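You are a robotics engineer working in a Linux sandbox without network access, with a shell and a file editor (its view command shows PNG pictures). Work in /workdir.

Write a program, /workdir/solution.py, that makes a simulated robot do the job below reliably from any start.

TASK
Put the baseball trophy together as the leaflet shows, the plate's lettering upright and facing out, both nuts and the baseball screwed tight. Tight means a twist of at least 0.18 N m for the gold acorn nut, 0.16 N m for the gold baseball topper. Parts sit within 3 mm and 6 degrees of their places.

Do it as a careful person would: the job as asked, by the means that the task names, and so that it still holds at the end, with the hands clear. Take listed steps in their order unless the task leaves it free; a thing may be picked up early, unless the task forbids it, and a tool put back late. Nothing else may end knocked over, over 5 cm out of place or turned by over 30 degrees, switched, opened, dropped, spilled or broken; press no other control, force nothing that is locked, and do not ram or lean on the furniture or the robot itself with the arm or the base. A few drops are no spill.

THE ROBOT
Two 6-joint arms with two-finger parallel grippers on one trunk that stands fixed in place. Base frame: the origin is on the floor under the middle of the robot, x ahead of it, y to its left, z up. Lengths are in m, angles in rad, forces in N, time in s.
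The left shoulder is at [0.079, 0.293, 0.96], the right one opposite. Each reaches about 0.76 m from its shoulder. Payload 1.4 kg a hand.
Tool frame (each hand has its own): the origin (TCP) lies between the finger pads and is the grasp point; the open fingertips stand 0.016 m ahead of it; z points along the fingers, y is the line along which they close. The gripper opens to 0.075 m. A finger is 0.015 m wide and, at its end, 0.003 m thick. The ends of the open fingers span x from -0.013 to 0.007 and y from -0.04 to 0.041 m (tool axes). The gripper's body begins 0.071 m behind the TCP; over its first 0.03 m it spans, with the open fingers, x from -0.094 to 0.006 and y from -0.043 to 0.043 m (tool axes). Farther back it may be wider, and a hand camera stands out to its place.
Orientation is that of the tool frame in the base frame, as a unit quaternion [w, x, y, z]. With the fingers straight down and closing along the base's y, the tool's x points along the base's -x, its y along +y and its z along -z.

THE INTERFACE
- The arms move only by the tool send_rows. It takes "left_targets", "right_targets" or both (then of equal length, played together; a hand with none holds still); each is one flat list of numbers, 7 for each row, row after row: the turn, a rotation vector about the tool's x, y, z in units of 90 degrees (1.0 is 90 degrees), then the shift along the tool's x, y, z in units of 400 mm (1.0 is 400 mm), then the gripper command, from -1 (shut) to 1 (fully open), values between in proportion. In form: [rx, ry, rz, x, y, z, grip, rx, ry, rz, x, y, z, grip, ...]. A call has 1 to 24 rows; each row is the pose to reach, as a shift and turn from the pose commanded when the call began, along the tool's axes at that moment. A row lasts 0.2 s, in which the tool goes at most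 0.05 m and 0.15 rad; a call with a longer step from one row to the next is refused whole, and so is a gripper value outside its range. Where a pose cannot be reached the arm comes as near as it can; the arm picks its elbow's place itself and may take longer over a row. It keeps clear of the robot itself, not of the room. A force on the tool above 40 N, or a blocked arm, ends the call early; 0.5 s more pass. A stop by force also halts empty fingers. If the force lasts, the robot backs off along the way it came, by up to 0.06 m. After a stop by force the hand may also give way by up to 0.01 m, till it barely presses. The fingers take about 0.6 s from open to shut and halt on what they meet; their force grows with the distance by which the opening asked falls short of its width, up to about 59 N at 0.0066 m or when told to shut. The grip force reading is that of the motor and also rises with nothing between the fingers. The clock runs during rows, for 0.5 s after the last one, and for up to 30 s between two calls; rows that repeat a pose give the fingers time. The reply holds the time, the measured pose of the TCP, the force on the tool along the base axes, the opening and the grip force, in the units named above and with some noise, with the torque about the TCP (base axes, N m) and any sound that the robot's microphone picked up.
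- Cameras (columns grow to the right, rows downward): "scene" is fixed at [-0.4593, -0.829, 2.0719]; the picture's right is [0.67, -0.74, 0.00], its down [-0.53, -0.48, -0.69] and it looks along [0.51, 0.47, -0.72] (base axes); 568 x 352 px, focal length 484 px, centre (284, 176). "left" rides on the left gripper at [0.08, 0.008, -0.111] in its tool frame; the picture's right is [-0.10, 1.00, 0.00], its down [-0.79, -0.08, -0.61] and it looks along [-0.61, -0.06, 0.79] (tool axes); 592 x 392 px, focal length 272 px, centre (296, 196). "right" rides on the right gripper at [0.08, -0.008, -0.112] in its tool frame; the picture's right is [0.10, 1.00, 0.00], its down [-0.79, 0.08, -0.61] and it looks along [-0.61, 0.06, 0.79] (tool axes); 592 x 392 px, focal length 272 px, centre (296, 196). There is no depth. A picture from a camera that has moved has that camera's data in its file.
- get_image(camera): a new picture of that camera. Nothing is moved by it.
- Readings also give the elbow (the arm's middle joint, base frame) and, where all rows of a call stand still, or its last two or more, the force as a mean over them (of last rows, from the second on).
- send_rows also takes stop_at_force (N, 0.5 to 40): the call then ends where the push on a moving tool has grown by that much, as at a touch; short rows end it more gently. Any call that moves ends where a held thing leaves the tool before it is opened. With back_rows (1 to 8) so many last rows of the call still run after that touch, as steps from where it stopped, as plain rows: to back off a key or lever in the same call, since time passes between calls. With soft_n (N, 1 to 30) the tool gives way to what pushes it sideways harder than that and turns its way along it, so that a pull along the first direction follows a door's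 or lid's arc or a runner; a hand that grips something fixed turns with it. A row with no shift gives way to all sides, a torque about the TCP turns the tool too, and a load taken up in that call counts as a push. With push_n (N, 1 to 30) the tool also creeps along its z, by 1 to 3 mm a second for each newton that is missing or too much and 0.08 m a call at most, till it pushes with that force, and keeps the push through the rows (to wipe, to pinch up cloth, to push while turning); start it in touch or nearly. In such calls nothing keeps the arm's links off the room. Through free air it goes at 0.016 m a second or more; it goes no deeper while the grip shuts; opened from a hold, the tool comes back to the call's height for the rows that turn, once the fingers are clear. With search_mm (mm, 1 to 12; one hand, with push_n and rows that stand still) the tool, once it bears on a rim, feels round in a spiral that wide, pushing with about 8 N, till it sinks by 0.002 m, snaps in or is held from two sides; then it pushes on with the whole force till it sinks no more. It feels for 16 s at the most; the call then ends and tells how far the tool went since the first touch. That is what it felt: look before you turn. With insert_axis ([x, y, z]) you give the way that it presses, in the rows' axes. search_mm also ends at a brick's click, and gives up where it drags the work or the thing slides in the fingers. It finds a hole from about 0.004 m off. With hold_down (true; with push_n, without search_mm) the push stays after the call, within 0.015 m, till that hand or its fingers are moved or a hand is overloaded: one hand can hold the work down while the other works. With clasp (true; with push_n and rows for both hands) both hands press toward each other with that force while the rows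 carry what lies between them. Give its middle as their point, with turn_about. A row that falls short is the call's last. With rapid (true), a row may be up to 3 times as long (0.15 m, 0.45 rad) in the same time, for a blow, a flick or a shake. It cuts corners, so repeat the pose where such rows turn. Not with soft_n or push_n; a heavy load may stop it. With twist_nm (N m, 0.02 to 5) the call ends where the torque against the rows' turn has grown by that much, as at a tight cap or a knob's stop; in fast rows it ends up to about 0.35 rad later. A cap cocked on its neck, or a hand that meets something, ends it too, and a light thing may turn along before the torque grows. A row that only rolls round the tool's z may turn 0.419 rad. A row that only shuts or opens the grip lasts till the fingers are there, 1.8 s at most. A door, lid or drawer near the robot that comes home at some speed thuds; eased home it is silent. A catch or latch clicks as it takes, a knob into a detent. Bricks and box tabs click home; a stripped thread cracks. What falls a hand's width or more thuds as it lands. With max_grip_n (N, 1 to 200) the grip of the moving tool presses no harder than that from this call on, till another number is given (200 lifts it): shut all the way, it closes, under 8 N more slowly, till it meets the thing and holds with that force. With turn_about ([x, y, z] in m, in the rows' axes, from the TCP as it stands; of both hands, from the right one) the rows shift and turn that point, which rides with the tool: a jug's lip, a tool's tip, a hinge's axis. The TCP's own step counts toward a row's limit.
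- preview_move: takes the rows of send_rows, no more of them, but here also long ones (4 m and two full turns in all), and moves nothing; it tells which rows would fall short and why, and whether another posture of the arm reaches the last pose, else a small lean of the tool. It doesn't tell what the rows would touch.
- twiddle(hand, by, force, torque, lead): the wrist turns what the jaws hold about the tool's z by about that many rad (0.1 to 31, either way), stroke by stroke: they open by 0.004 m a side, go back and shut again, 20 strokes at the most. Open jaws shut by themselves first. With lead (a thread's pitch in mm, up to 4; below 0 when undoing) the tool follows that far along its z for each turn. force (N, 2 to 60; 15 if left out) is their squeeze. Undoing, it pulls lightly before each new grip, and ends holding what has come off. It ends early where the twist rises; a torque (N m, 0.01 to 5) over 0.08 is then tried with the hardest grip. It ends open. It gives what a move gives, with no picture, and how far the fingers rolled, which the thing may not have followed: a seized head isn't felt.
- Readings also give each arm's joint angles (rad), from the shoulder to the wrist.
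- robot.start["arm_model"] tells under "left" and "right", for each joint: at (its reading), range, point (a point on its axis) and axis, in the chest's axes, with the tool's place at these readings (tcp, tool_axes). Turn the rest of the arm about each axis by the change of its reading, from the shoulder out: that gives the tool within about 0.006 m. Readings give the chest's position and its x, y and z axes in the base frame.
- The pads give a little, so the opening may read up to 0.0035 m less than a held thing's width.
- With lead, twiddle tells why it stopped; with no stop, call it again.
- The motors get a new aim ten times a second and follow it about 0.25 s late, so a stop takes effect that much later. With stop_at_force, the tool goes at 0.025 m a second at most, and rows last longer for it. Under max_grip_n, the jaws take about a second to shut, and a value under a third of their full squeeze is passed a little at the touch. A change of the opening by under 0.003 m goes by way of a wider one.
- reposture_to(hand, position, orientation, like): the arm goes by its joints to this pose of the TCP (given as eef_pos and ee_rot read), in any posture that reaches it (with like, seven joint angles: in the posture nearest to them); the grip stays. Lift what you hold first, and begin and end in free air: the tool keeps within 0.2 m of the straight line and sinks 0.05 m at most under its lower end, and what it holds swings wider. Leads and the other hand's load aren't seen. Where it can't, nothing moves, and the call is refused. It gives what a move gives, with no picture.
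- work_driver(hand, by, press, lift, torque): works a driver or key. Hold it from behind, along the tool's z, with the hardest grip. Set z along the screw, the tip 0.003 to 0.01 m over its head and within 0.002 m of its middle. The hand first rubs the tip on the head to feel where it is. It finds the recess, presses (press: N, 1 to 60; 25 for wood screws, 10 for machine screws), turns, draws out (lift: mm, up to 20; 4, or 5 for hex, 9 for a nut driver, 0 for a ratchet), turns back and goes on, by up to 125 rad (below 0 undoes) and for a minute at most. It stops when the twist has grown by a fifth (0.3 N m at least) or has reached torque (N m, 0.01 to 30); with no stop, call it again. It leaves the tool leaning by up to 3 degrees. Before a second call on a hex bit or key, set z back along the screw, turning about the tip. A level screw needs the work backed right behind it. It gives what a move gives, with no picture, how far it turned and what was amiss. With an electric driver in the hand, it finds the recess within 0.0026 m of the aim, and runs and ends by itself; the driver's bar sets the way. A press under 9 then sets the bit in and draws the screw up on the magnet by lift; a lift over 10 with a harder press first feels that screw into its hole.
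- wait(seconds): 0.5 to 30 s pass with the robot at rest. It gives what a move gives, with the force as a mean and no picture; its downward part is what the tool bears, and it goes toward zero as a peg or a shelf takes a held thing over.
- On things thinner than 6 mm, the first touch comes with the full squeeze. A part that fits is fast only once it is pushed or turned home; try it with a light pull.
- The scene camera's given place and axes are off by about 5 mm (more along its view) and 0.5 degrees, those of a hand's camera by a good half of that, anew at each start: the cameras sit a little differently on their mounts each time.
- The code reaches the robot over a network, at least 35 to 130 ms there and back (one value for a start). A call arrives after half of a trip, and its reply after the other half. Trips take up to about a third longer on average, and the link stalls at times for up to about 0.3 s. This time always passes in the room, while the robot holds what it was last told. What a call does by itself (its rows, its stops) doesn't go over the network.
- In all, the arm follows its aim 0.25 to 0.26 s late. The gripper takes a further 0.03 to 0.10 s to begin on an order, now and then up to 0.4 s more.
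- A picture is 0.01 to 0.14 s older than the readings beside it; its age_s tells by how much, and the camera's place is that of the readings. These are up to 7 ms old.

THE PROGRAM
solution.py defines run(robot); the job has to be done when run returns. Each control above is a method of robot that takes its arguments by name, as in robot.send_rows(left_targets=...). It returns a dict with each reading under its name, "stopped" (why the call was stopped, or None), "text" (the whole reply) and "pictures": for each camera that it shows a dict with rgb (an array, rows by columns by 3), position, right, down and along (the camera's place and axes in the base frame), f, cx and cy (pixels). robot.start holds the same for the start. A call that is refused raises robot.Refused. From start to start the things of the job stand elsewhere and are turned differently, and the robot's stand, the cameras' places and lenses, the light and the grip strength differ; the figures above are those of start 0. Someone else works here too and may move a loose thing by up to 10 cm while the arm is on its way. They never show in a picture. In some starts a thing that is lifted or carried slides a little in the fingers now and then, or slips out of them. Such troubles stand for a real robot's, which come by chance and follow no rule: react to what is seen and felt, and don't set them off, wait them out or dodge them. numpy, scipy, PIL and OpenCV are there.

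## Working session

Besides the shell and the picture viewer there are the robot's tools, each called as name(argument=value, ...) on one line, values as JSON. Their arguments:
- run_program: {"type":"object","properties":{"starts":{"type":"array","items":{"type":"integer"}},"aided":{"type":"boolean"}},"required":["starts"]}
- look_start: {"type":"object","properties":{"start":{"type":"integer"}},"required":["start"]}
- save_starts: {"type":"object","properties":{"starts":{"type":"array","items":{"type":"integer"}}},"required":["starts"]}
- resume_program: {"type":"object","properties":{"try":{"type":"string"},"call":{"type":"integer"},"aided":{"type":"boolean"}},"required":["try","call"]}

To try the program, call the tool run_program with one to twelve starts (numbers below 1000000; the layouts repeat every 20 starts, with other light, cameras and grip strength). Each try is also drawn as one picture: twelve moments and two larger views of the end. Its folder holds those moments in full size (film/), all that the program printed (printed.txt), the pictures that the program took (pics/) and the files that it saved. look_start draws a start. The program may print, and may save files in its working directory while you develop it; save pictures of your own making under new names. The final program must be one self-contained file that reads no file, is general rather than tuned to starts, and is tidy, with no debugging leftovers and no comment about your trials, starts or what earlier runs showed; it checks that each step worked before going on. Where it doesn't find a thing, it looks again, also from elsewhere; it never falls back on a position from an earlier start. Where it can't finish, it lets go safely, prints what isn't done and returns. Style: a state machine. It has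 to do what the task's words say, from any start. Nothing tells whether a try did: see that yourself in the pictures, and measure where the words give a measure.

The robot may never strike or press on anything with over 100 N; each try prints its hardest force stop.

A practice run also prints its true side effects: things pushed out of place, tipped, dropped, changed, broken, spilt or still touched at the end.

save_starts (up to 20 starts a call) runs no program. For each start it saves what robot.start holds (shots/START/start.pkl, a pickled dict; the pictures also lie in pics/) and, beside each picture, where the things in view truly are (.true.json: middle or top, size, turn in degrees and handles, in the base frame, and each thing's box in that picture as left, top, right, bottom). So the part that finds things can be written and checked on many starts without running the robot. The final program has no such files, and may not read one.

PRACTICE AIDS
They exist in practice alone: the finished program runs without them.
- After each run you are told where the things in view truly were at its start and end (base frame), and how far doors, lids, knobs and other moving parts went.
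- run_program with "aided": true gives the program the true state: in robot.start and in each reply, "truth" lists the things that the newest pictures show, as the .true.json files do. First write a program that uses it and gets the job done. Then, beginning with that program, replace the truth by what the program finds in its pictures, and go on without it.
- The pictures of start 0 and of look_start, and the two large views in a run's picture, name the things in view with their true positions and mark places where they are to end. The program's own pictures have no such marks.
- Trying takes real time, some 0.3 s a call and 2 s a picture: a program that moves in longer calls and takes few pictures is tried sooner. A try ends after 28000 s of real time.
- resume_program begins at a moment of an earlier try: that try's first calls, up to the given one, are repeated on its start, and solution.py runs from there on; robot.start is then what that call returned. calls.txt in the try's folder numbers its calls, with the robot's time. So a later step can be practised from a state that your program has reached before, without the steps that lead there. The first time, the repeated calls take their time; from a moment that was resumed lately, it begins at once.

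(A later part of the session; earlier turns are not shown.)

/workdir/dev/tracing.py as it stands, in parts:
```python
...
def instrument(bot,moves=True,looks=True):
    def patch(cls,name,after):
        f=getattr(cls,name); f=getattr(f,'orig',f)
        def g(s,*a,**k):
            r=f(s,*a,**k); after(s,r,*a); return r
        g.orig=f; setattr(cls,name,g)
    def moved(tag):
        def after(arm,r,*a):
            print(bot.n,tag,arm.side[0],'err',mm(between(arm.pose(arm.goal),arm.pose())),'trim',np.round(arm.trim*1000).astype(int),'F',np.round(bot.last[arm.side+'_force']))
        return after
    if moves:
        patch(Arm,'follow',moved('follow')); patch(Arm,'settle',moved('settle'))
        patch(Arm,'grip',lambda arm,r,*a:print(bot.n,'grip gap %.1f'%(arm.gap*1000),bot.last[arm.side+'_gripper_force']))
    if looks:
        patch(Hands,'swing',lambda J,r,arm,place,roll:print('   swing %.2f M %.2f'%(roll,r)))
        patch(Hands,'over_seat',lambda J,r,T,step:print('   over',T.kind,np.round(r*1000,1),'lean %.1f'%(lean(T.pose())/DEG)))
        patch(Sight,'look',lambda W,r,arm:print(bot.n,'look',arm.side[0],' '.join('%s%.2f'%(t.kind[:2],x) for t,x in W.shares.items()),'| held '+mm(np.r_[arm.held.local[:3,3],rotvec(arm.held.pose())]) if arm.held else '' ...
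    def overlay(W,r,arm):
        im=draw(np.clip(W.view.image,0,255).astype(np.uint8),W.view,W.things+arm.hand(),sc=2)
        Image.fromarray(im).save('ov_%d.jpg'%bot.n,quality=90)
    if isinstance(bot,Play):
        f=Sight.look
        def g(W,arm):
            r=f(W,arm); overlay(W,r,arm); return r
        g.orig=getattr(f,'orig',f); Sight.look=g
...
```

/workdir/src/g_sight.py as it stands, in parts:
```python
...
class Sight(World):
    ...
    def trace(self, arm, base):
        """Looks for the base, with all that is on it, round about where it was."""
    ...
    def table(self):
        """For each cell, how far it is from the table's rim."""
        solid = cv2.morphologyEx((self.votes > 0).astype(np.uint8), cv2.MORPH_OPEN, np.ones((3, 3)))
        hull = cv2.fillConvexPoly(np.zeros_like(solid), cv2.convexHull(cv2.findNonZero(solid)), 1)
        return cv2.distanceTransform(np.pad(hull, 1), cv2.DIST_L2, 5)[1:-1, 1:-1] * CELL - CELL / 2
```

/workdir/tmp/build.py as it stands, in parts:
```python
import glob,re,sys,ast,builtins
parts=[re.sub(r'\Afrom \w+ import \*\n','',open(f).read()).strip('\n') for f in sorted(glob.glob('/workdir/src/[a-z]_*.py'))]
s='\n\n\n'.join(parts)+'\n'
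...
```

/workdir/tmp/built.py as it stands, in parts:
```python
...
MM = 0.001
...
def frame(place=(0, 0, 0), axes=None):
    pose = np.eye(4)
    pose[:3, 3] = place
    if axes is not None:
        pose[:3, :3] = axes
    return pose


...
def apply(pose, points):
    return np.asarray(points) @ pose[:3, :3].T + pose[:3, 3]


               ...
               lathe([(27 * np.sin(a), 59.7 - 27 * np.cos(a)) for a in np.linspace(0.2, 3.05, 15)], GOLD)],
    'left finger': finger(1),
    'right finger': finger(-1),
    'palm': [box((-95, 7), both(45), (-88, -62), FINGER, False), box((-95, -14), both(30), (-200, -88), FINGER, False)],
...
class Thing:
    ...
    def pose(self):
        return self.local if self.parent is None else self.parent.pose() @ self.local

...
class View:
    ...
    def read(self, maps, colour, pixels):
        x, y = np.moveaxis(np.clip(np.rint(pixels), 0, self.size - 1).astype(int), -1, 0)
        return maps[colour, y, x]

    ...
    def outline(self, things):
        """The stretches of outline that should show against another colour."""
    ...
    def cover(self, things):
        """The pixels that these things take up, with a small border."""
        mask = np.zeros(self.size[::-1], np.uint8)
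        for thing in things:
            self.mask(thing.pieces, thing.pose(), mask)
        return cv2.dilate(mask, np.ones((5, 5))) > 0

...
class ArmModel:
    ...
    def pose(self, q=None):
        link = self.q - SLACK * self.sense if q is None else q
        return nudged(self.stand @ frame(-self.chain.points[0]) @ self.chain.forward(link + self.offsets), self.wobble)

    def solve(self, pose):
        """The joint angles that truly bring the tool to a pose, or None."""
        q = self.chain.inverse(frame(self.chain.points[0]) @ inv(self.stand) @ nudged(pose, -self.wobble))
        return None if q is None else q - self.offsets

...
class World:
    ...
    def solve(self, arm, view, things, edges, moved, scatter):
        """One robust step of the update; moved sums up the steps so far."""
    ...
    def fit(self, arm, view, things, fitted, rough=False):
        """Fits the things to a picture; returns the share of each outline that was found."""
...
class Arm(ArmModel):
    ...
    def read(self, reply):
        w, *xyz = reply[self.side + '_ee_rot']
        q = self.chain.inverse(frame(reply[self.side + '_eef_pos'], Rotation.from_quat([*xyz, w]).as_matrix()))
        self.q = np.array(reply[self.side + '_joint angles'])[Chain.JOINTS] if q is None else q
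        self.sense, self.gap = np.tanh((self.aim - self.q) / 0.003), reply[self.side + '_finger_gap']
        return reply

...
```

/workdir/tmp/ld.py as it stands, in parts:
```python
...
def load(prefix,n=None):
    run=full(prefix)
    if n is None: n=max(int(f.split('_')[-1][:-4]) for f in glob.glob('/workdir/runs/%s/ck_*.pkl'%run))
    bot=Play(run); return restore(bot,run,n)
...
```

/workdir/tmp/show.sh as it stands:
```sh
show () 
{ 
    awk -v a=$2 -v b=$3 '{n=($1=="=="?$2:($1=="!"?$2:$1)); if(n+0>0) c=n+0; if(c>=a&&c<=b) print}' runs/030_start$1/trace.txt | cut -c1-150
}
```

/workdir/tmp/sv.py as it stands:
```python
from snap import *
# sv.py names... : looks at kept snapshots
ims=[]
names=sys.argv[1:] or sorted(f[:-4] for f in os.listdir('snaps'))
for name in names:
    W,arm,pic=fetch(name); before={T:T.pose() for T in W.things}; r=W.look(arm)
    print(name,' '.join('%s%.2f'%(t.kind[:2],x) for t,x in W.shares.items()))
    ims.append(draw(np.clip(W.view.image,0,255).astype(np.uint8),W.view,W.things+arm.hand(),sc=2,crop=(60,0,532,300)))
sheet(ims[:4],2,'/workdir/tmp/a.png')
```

View /workdir/tmp/a.png

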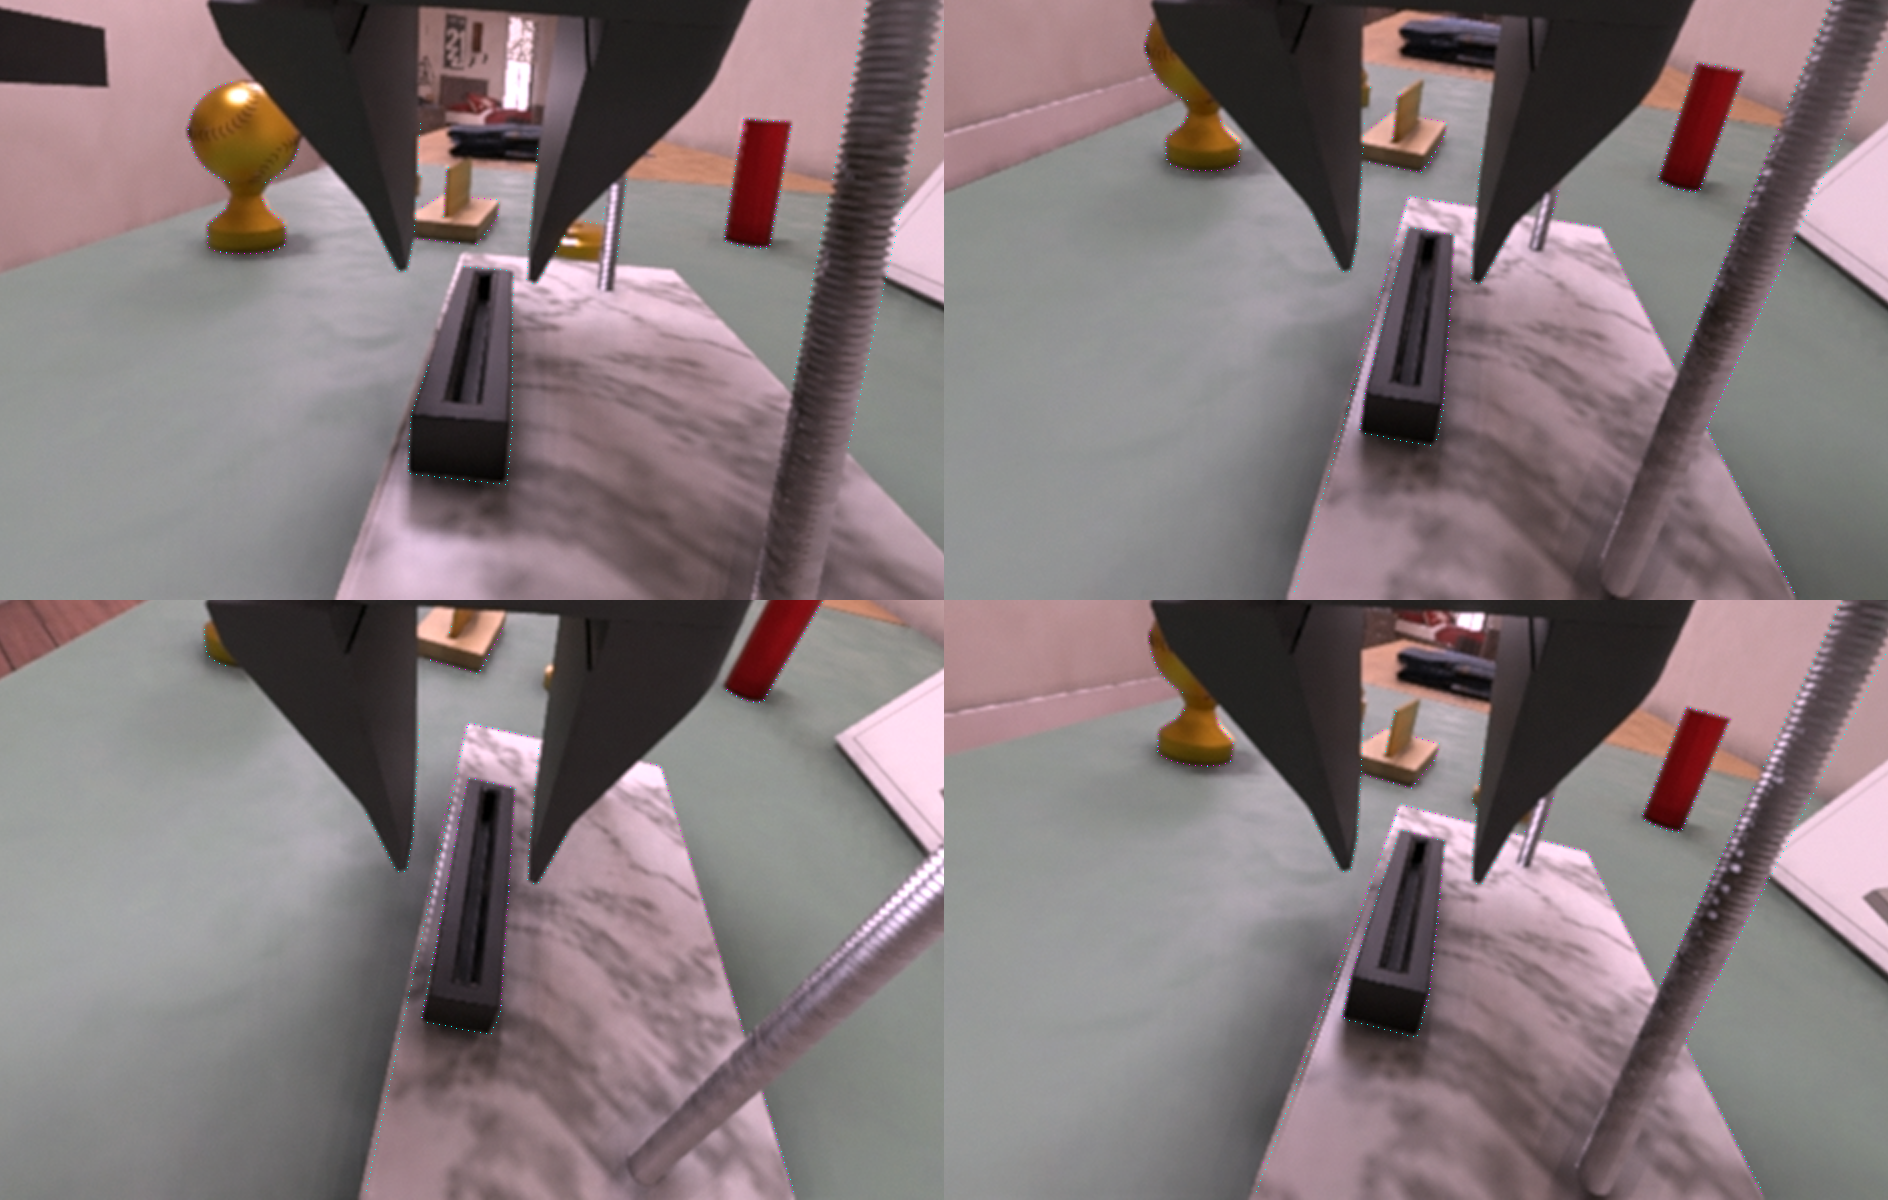

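```bash
cd /workdir/tmp; source show.sh; cd ..; show 21 52 57; show 21 69 72;  show 21 87 90; cd tmp; python - <<'E'
from ld import *
for run in ['030_start21']+[os.path.basename(r) for r in sorted(glob.glob('/workdir/runs/030_*')) if not r.endswith('21')]:
    L=open('/workdir/runs/%s/trace.txt'%run).read().split('\n')
    for i,l in enumerate(L):
        if ' fetch base' in l or ' fetch plate' in l:
            n=int(l.split()[1]); job=load(run,n); T=job.thing
            rel=inv(T.pose())@job.plan.tool; arm=job.plan.arm
            tips=[apply(rel@frame((0,s*0.008,0)),SHAPES[k][0].corners)[:,2].min() for s,k in ((1,'left finger'),(-1,'right finger'))]
            j=next((j for j in range(i+1,len(L)) if 'grip gap' in L[j]),None)
            print(run[9:],n,T.kind,'place',np.round(rel[:3,3]*1000),'z',np.round(rel[:3,2],2),'skew %.0f'%np.degrees(np.arcsin(rel[2,1])),'tips',np.round(np.array(tips)*1000,1),L[j-1][L[j-1].find('err'):][:24],L[j])
E
```

```text
52 look r ba0.45 bl0.89 to0.90 co0.80 
55 settle r err [1.2 0.7 5.3] [ 0.3 -0.7  0.4] trim [ -1   4 -16   9   1   1] F [ 2. -0.  1.]
56 follow r err [-2.4 -0.6  0. ] [-0.3  0.3  0.3] trim [ -1   4 -16   9   1   1] F [-5. -4.  2.]
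57 grip gap 20.1 52.1
Trouble: the fingers missed the base
== 57 recover
69 look r ba0.61 co0.83 
70 settle r err [-0.5 -0.  -1.4] [0.  0.2 0.1] trim [0 0 0 0 0 0] F [2. 0. 0.]
71 follow r err [-0.3  0.5  1.3] [0.2 0.  0.1] trim [0 0 0 0 0 0] F [ 0. -1.  1.]
  ! 72 send_rows stopped in row 1 (right hand): the force on the tool passed its limit at 40 N (the readings are from after the stop); the commanded p
87 look r ba0.45 bl0.92 to0.93 co0.85 
  ! 88 send_rows None {'stops so far': '1, the hardest at 40 N'}
88 settle r err [-0.6  0.3  0.2] [-0. -0. -0.] trim [0 0 0 0 0 0] F [ 1. -0.  1.]
  ! 89 send_rows None {'stops so far': '1, the hardest at 40 N'}
89 follow r err [-1.8 -0.  -0.3] [-0.3  0.2 -0.1] trim [0 0 0 0 0 0] F [-0.  0.  2.]
  ! 90 send_rows None {'stops so far': '1, the hardest at 40 N'}
90 grip gap 21.9 53.0
Trouble: the fingers missed the base
== 90 recover
21 40 base place [-13. -30.  39.] z [-0.67 -0.   -0.74] skew -0 tips [24.6 24.6] r 46 grip gap 51.8 0.1
21 48 base place [  4. -31.  40.] z [-0.5   0.08 -0.86] skew -5 tips [23.5 25.1] err [-2.4 -0.6  0. ] [-0 57 grip gap 20.1 52.1
21 60 base place [-18. -31.  39.] z [-0.72  0.06 -0.69] skew -5 tips [23.8 25.5] r 63 grip gap 52.4 0.1
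21 65 base place [  2. -32.  40.] z [-0.26  0.17 -0.95] skew -10 tips [23.  26.3] } 74 grip gap 36.0 0.0
21 76 base place [-18. -30.  39.] z [-0.72  0.   -0.69] skew -0 tips [24.8 24.8] } 81 grip gap 51.8 0.0
21 83 base place [  4. -32.  40.] z [-0.56  0.14 -0.82] skew -10 tips [22.7 25.9] } 90 grip gap 21.9 53.0
21 93 base place [  4. -31.  40.] z [-0.5   0.08 -0.86] skew -5 tips [23.5 25.1] } 102 grip gap 20.1 52.9
11 57 base place [  4. -30.  40.] z [-0.5  -0.   -0.87] skew -0 tips [24.4 24.4] err [-1.6 -1.4  0.7] [-0 67 grip gap 15.8 55.5
11 85 plate place [-3.  0. 38.] z [ 0.5   0.   -0.87] skew -0 tips [22.2 22.2] err [-0.9  1.8 -0.7] [0. 96 grip gap 2.3 55.4
12 40 base place [  4. -30.  40.] z [-0.5  -0.   -0.87] skew -0 tips [24.4 24.4] err [-0.3 -1.7  0.9] [-0 50 grip gap 15.7 51.6
12 66 plate place [-3.  0. 38.] z [ 0.5  -0.   -0.87] skew 0 tips [22.2 22.2] err [-0.8 -1.3  1.8] [-0 78 grip gap 2.2 52.3
13 39 base place [  4. -30.  40.] z [-0.5   0.   -0.87] skew 0 tips [24.4 24.4] err [-0.9 -0.3  0.5] [-0 47 grip gap 15.5 49.6
13 67 plate place [ 3.  0. 38.] z [-0.5  -0.   -0.87] skew 0 tips [22.2 22.2] err [-1.3  0.4 -0.8] [-0 75 grip gap 2.0 50.3
15 39 base place [  4. -30.  40.] z [-0.5   0.   -0.87] skew -0 tips [24.4 24.4] err [-0.1 -0.3  0.4] [ 0 48 grip gap 15.9 58.8
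15 64 plate place [-3.  0. 38.] z [ 0.5   0.   -0.87] skew -0 tips [22.2 22.2] err [-1.6  0.  -0.7] [ 0 74 grip gap 1.9 59.2
18 22 base place [  4. -30.  40.] z [-0.5   0.   -0.87] skew 0 tips [24.4 24.4] err [-1.1 -0.2  0.5] [ 0 31 grip gap 16.0 59.9
18 49 plate place [-3.  0. 38.] z [ 0.5   0.   -0.87] skew -0 tips [22.2 22.2] err [-1.5  0.8 -1.2] [0. 58 grip gap 2.1 59.9
19 41 base place [  4. -30.  40.] z [-0.5   0.   -0.87] skew 0 tips [24.4 24.4] err [-2.   1.3  0.7] [-0 51 grip gap 15.8 51.6
19 69 plate place [-3.  0. 38.] z [ 0.5  -0.   -0.87] skew -0 tips [22.2 22.2] err [-0.9 -0.5 -0.7] [-0 81 grip gap 2.3 50.7
22 22 base place [  4. -30.  40.] z [-0.5  -0.   -0.87] skew -0 tips [24.4 24.4] err [-1.  -1.   0.2] [-0 32 grip gap 15.4 54.1
22 48 plate place [-3. -0. 38.] z [-0.56  0.   -0.83] skew 0 tips [22.3 22.3] err [-1.3  1.5  0.4] [ 0 58 grip gap 1.9 54.0
23 58 base place [ 26. -31.  40.] z [-0.26  0.08 -0.96] skew -5 tips [23.9 25.5] err [-0.1  1.   0.3] [-0 66 grip gap 16.0 60.0
23 86 plate place [ 3. -0. 38.] z [-0.5   0.   -0.87] skew 0 tips [22.2 22.2] err [0.7 1.3 2.9] [ 0.2  96 grip gap 1.6 59.7
7 178 base place [  4. -30.  40.] z [-0.5   0.   -0.87] skew 0 tips [24.4 24.4] err [-0.8 -1.3  0.7] [0. 187 grip gap 15.8 53.0
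7 207 plate place [-3.  0. 38.] z [ 0.5   0.   -0.87] skew -0 tips [22.2 22.2] err [-0.5  0.9 -1.4] [-0 216 grip gap 2.0 52.9
8 56 base place [  4. -30.  40.] z [-0.5   0.   -0.87] skew 0 tips [24.4 24.4] err [-0.9  0.8  1.1] [ 0 65 grip gap 15.5 54.3
8 85 plate place [-3. -0. 38.] z [ 0.5   0.   -0.87] skew -0 tips [22.2 22.2] err [-1.6 -0.4 -0.5] [-0 94 grip gap 2.2 54.5
9 69 base place [  4. -30.  40.] z [-0.5  -0.   -0.87] skew -0 tips [24.4 24.4] err [ 0.4 -0.7  2. ] [ 0 77 grip gap 15.7 56.2
9 101 plate place [-19.   0.  37.] z [-0.77  0.   -0.64] skew 0 tips [23.1 23.1] err [-1.6 -1.8 -1.9] [-0 110 grip gap 1.8 56.0
```

```bash
cd /workdir; cat > tmp/ed.py <<'E'
def sub(path,old,new,count=1):
    path='/workdir/src/'+next(f for f in sorted(__import__('os').listdir('/workdir/src')) if f.startswith(path+'_') and f.endswith('.py'))
    s=open(path).read(); assert old in s,(path,old); open(path,'w').write(s.replace(old,new,count))
E
cd tmp; python - <<'E'
from ed import sub
sub('b',"Hold((0, -30.3, 29.5), 11, 16)","Hold((0, -30.3, 30.3), 11, 16)")
sub('h',"(along, 0, 0)) * MM, rot([skew * DEG, 0, 0]))","(along, 0, skew / 3.5)) * MM, rot([skew * DEG, 0, 0]))")
sub('c',"""                                1 - dark, green, green, 1 - dark])
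""","""                                1 - dark, green, green, 1 - dark])
        # Grey things can be told only where the table is behind them.
        solid = cv2.morphologyEx(table.astype(np.uint8), cv2.MORPH_OPEN, np.ones((7, 7)))
        if solid.any():
            cv2.fillConvexPoly(solid, cv2.convexHull(cv2.findNonZero(solid)), 1)
        self.over_table = solid > 0
""")
sub('c',"""    def read(self, maps, colour, pixels):
        x, y = np.moveaxis(np.clip(np.rint(pixels), 0, self.size - 1).astype(int), -1, 0)
        return maps[colour, y, x]
""","""    def cells(self, pixels):
        return tuple(np.moveaxis(np.clip(np.rint(pixels), 0, self.size - 1).astype(int), -1, 0)[::-1])

    def read(self, maps, colour, pixels):
        return maps[(colour, *self.cells(pixels))]
""")
sub('c',"""        clear &= (colour[2] == TABLE) | ~np.isin(inside, (STONE, STEEL, WOOD))
        # Nothing can be told against the floor or in deep shadow.
""","""        clear &= (colour[2] == TABLE) & self.over_table[self.cells(u + 4 * n)] | ~np.isin(inside, (STONE, STEEL, WOOD))
        # Nothing can be told against the floor or in deep shadow, and from close by a rod's thread frays its outline.
        clear &= (inside != STEEL) | (found[:, 4] > 0.09)
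""")
sub('g',"view.read(view.cover(self.things + self.hand)[None], 0, pixels)","view.cover(self.things + self.hand)[view.cells(pixels)]")
E
python sv.py | cut -c1-120
```

```text
028_start16_432 ba0.20 bl1.00 nu0.62 ri0.71 sl0.86 nu1.00
028_start4_292 ba0.62 sl0.93 bl0.98 ri0.67 nu0.74
028_start4_294 ba0.48 sl0.96 bl1.00 ri0.59 nu0.57
028_start5_123 ba0.28 nu1.00 co1.00 ri0.66
028_start5_139 ba0.49 ri0.69
028_start5_244 ba0.26 nu0.95 co0.85 ri0.96 ri0.97
028_start5_259 ba0.32 bl0.94 nu0.80 sl0.84 ri0.48 ri0.44
028_start5_261 ba0.35 bl0.97 co0.50 nu0.65 sl0.91 co0.40 ri0.42 ri0.33
030_start21_43 ba0.65 bl1.00 to0.78 co0.81
030_start21_45 ba0.52 to0.96 co0.86
030_start21_52 ba0.56 bl0.96 to0.92 co0.79
030_start21_62 ba0.72 bl0.88 to0.77 ri0.96 co0.85
030_start21_67 ba0.67 bl1.00 to1.00 co1.00
030_start21_69 ba0.61 co0.83
030_start21_87 ba0.67 bl0.92 to0.93 co0.85
```

```bash
cd /workdir/tmp; python - <<'E'
from ed import sub
sub('c',"""        edges = dict(pixel=found[:, :2], normal=found[:, 2:4], point=found[:, 5:8], number=found[:, -2].astype(int),
                     thing=found[:, -2].astype(int) // 10, colour=found[:, -1].astype(int))
""","""        edges = dict(pixel=found[:, :2], normal=found[:, 2:4], depth=found[:, 4], point=found[:, 5:8],
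                     number=found[:, 8].astype(int), thing=found[:, 8].astype(int) // 10, colour=found[:, 9].astype(int))
""")
sub('c',"(number[0] == found[:, -2]) & (colour[1] == inside) & (depth[3] > found[:, 4] - 0.01)","(number[0] == edges['number']) & (colour[1] == inside) & (depth[3] > edges['depth'] - 0.01)")
sub('c',"(found[:, 4] > 0.09)","(edges['depth'] > 0.09)")
sub('d',"""                view.pose = arm.pose() @ arm.mount
                return {}
            gain = self.solve(arm, view, things, edges, moved, 1.5 if reach > 3 else 0.6)
        self.cov = np.linalg.solve(gain, self.cov)
        self.cov = (self.cov + self.cov.T) / 2
        view.edges, view.things = edges, things
        found = np.bincount(edges['thing'][abs(edges['miss']) < 1], minlength=len(things))
""","""                view.pose, found = arm.pose() @ arm.mount, np.zeros(len(things))
                break
            gain = self.solve(arm, view, things, edges, moved, 1.5 if reach > 3 else 0.6)
        else:
            self.cov = np.linalg.solve(gain, self.cov)
            self.cov = (self.cov + self.cov.T) / 2
            close = abs(edges['miss']) < np.maximum(1, 0.7 * MM * view.focal / edges['depth'])
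            found = np.bincount(edges['thing'][close], minlength=len(things))
        view.edges, view.things = edges, things
""")
sub('g',"self.fingers_seen[arm] += len(self.fit(arm, self.view, self.hand, self.hand)) == 2","self.fingers_seen[arm] += np.count_nonzero([*self.fit(arm, self.view, self.hand, self.hand).values()]) == 2")
E
python sv.py | cut -c1-120; cat build.py; cat sh.py
```

```text
028_start16_432 ba0.20 bl1.00 nu0.69 ri0.71 sl0.86 nu1.00
028_start4_292 ba0.62 sl0.93 bl0.98 ri0.67 nu0.74
028_start4_294 ba0.48 sl0.96 bl1.00 ri0.59 nu0.63
028_start5_123 ba0.29 nu1.00 co1.00 ri0.69
028_start5_139 ba0.49 ri0.69
028_start5_244 ba0.26 nu0.95 co0.85 ri0.96 ri0.97
028_start5_259 ba0.32 bl0.94 nu0.85 sl0.84 ri0.48 ri0.44
028_start5_261 ba0.35 bl0.97 co0.50 nu0.76 sl0.95 co0.40 ri0.42 ri0.33
030_start21_43 ba0.74 bl1.00 to0.78 co0.81
030_start21_45 ba0.55 to0.96 co0.86
030_start21_52 ba0.64 bl0.96 to0.92 co0.79
030_start21_62 ba0.72 bl0.88 to0.77 ri0.96 co0.85
030_start21_67 ba0.67 bl1.00 to1.00 co1.00
030_start21_69 ba0.61 co0.83
030_start21_87 ba0.83 bl0.92 to0.93 co0.85
import glob,re,sys,ast,builtins
parts=[re.sub(r'\Afrom \w+ import \*\n','',open(f).read()).strip('\n') for f in sorted(glob.glob('/workdir/src/[a-z]_*.py'))]
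s='\n\n\n'.join(parts)+'\n'
s=s.replace("        view.edges, view.things = edges, things\n","")
tree=ast.parse(s); known=set(dir(builtins))
for n in ast.walk(tree):
    if isinstance(n,(ast.FunctionDef,ast.ClassDef)): known.add(n.name)
    elif isinstance(n,ast.arg): known.add(n.arg)
    elif isinstance(n,ast.Name) and isinstance(n.ctx,ast.Store): known.add(n.id)
    elif isinstance(n,ast.alias): known.add(n.asname or n.name)
    elif isinstance(n,ast.ExceptHandler): known.add(n.name)
print('undefined',{n.id for n in ast.walk(tree) if isinstance(n,ast.Name) and n.id not in known})
print('unused',[n.name for n in ast.walk(tree) if isinstance(n,ast.FunctionDef) and len(re.findall(r'\b'+n.name+r'\b',s))<2 and n.name not in('run','__init__')])
print(len(s.splitlines()),'lines; longest',max(map(len,s.splitlines())))
open(sys.argv[1] if sys.argv[1:] else '/workdir/tmp/built.py','w').write(s)
from ld import *
# sh.py RUN... : share statistics per kind over the replayed looks, and the low ones for things that are truly there
import collections
f=Sight.look; rows=[]
def g(W,arm):
    r=f(W,arm)
    for T,x in W.shares.items():
        t=truth_of(bot,T.kind,centre(T))
        d=norm(centre(T)[:2]-t['centre'][:2])*1000 if t else -1
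        rows.append((run,bot.n,T.kind,x,d,T.parent is not None,W.view.presence(T,W.things+arm.hand()) if T in W.things else None))
    return r
Sight.look=g
for run in sys.argv[1:]:
    for bot,job in states(run): replay(bot,job)
pickle.dump(rows,open('/workdir/tmp/sh.pkl','wb'))
for k in ('base','block','plate','ring','column','slab','nut','topper'):
  for on in (False,True):
    x=np.array([r[3] for r in rows if r[2]==k and 0<=r[4]<12 and r[5]==on])
    if len(x): print(k,on,len(x),np.round(np.percentile(x,[1,5,10,25,50]),2),'<.3:',(x<.3).sum())
```

```bash
cd /workdir/tmp; python sv.py 028_start16_432 028_start5_244 028_start5_123 028_start5_259
```

```text
028_start16_432 ba0.20 bl1.00 nu0.69 ri0.71 sl0.86 nu1.00
028_start5_244 ba0.26 nu0.95 co0.85 ri0.96 ri0.97
028_start5_123 ba0.29 nu1.00 co1.00 ri0.69
028_start5_259 ba0.32 bl0.94 nu0.85 sl0.84 ri0.48 ri0.44
```

View /workdir/tmp/a.png

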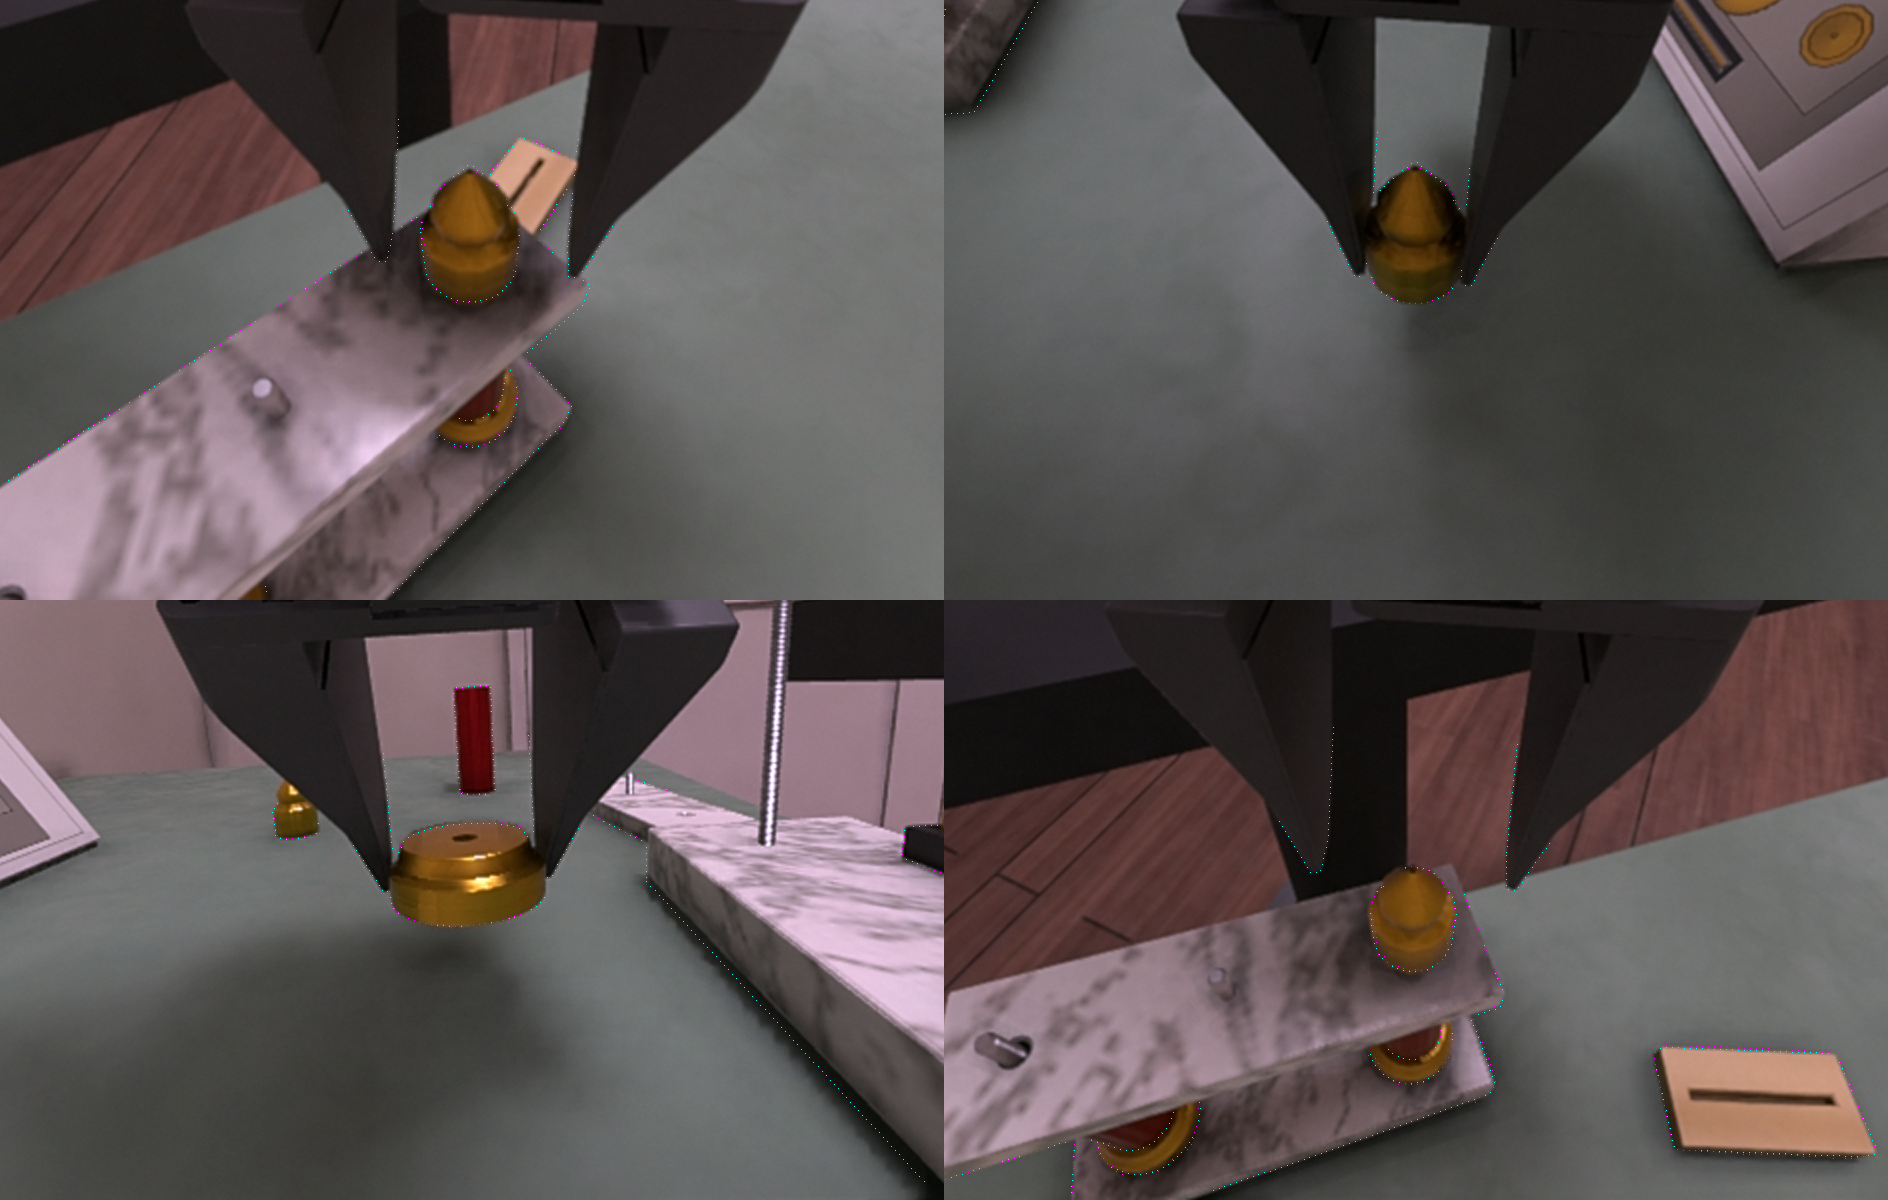

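```bash
cd /workdir/tmp; grep -v "follow\|over " ../runs/030_start12/trace.txt | tail -15 | cut -c1-140; grep "over plate" ../runs/030_start12/trace.txt | tail -14; for s in 7 8 9 15 18 19 23; do grep -v "follow\|over " ../runs/030_start$s/trace.txt | awk '/== .* inspect/{p=1} p' | grep -c look; done
```

```text
576 look r ba0.47 bl0.73 to0.67 sl0.91 nu0.97 
== 576 choose
== 576 inspect
577 look r ba0.50 bl0.73 to0.73 sl0.95 nu0.97 
579 look r bl0.85 ri0.85 to0.89 co0.71 nu1.00 sl0.91 nu1.00 
581 look r to0.78 nu0.92 sl0.93 nu0.93 
583 look r ba0.82 bl1.00 to0.93 ri0.88 nu0.91 sl0.78 nu0.91 
585 look r ba0.83 pl0.00 co0.72 to0.89 ri0.76 co0.67 nu0.92 sl0.89 nu0.94 
587 look r  
590 look l ba0.96 bl0.71 co0.85 ri0.95 to0.94 co0.94 nu1.00 sl0.94 nu1.00 
592 look l bl0.96 
594 look l ba0.92 bl0.92 to0.85 co0.93 nu0.97 sl0.98 nu0.95 
596 look l bl0.95 
598 look l  
Not seen in its place: plate
   over plate [-0.4 -0.7  3.3] lean 0.2
   over plate [-0.4 -0.7  3.3] lean 0.2
   over plate [-0.2  0.3 -0.5] lean 0.3
   over plate [-0.8  0.8 -0. ] lean 1.6
   over plate [-0.8  0.8 -0. ] lean 1.6
   over plate [-0.8  0.8 -0. ] lean 1.6
   over plate [-0.8  0.8 -0. ] lean 1.6
   over plate [-0.8  0.8 -0. ] lean 1.6
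   over plate [-0.8  0.8 -0. ] lean 1.6
   over plate [-0.8  0.8 -0. ] lean 1.6
   over plate [-0.8  0.8 -0. ] lean 1.6
   over plate [-0.8  0.8 -0. ] lean 1.6
   over plate [-0.8  0.8 -0. ] lean 1.6
   over plate [-0.8  0.8 -0. ] lean 1.6
5
5
4
7
4
4
5
```

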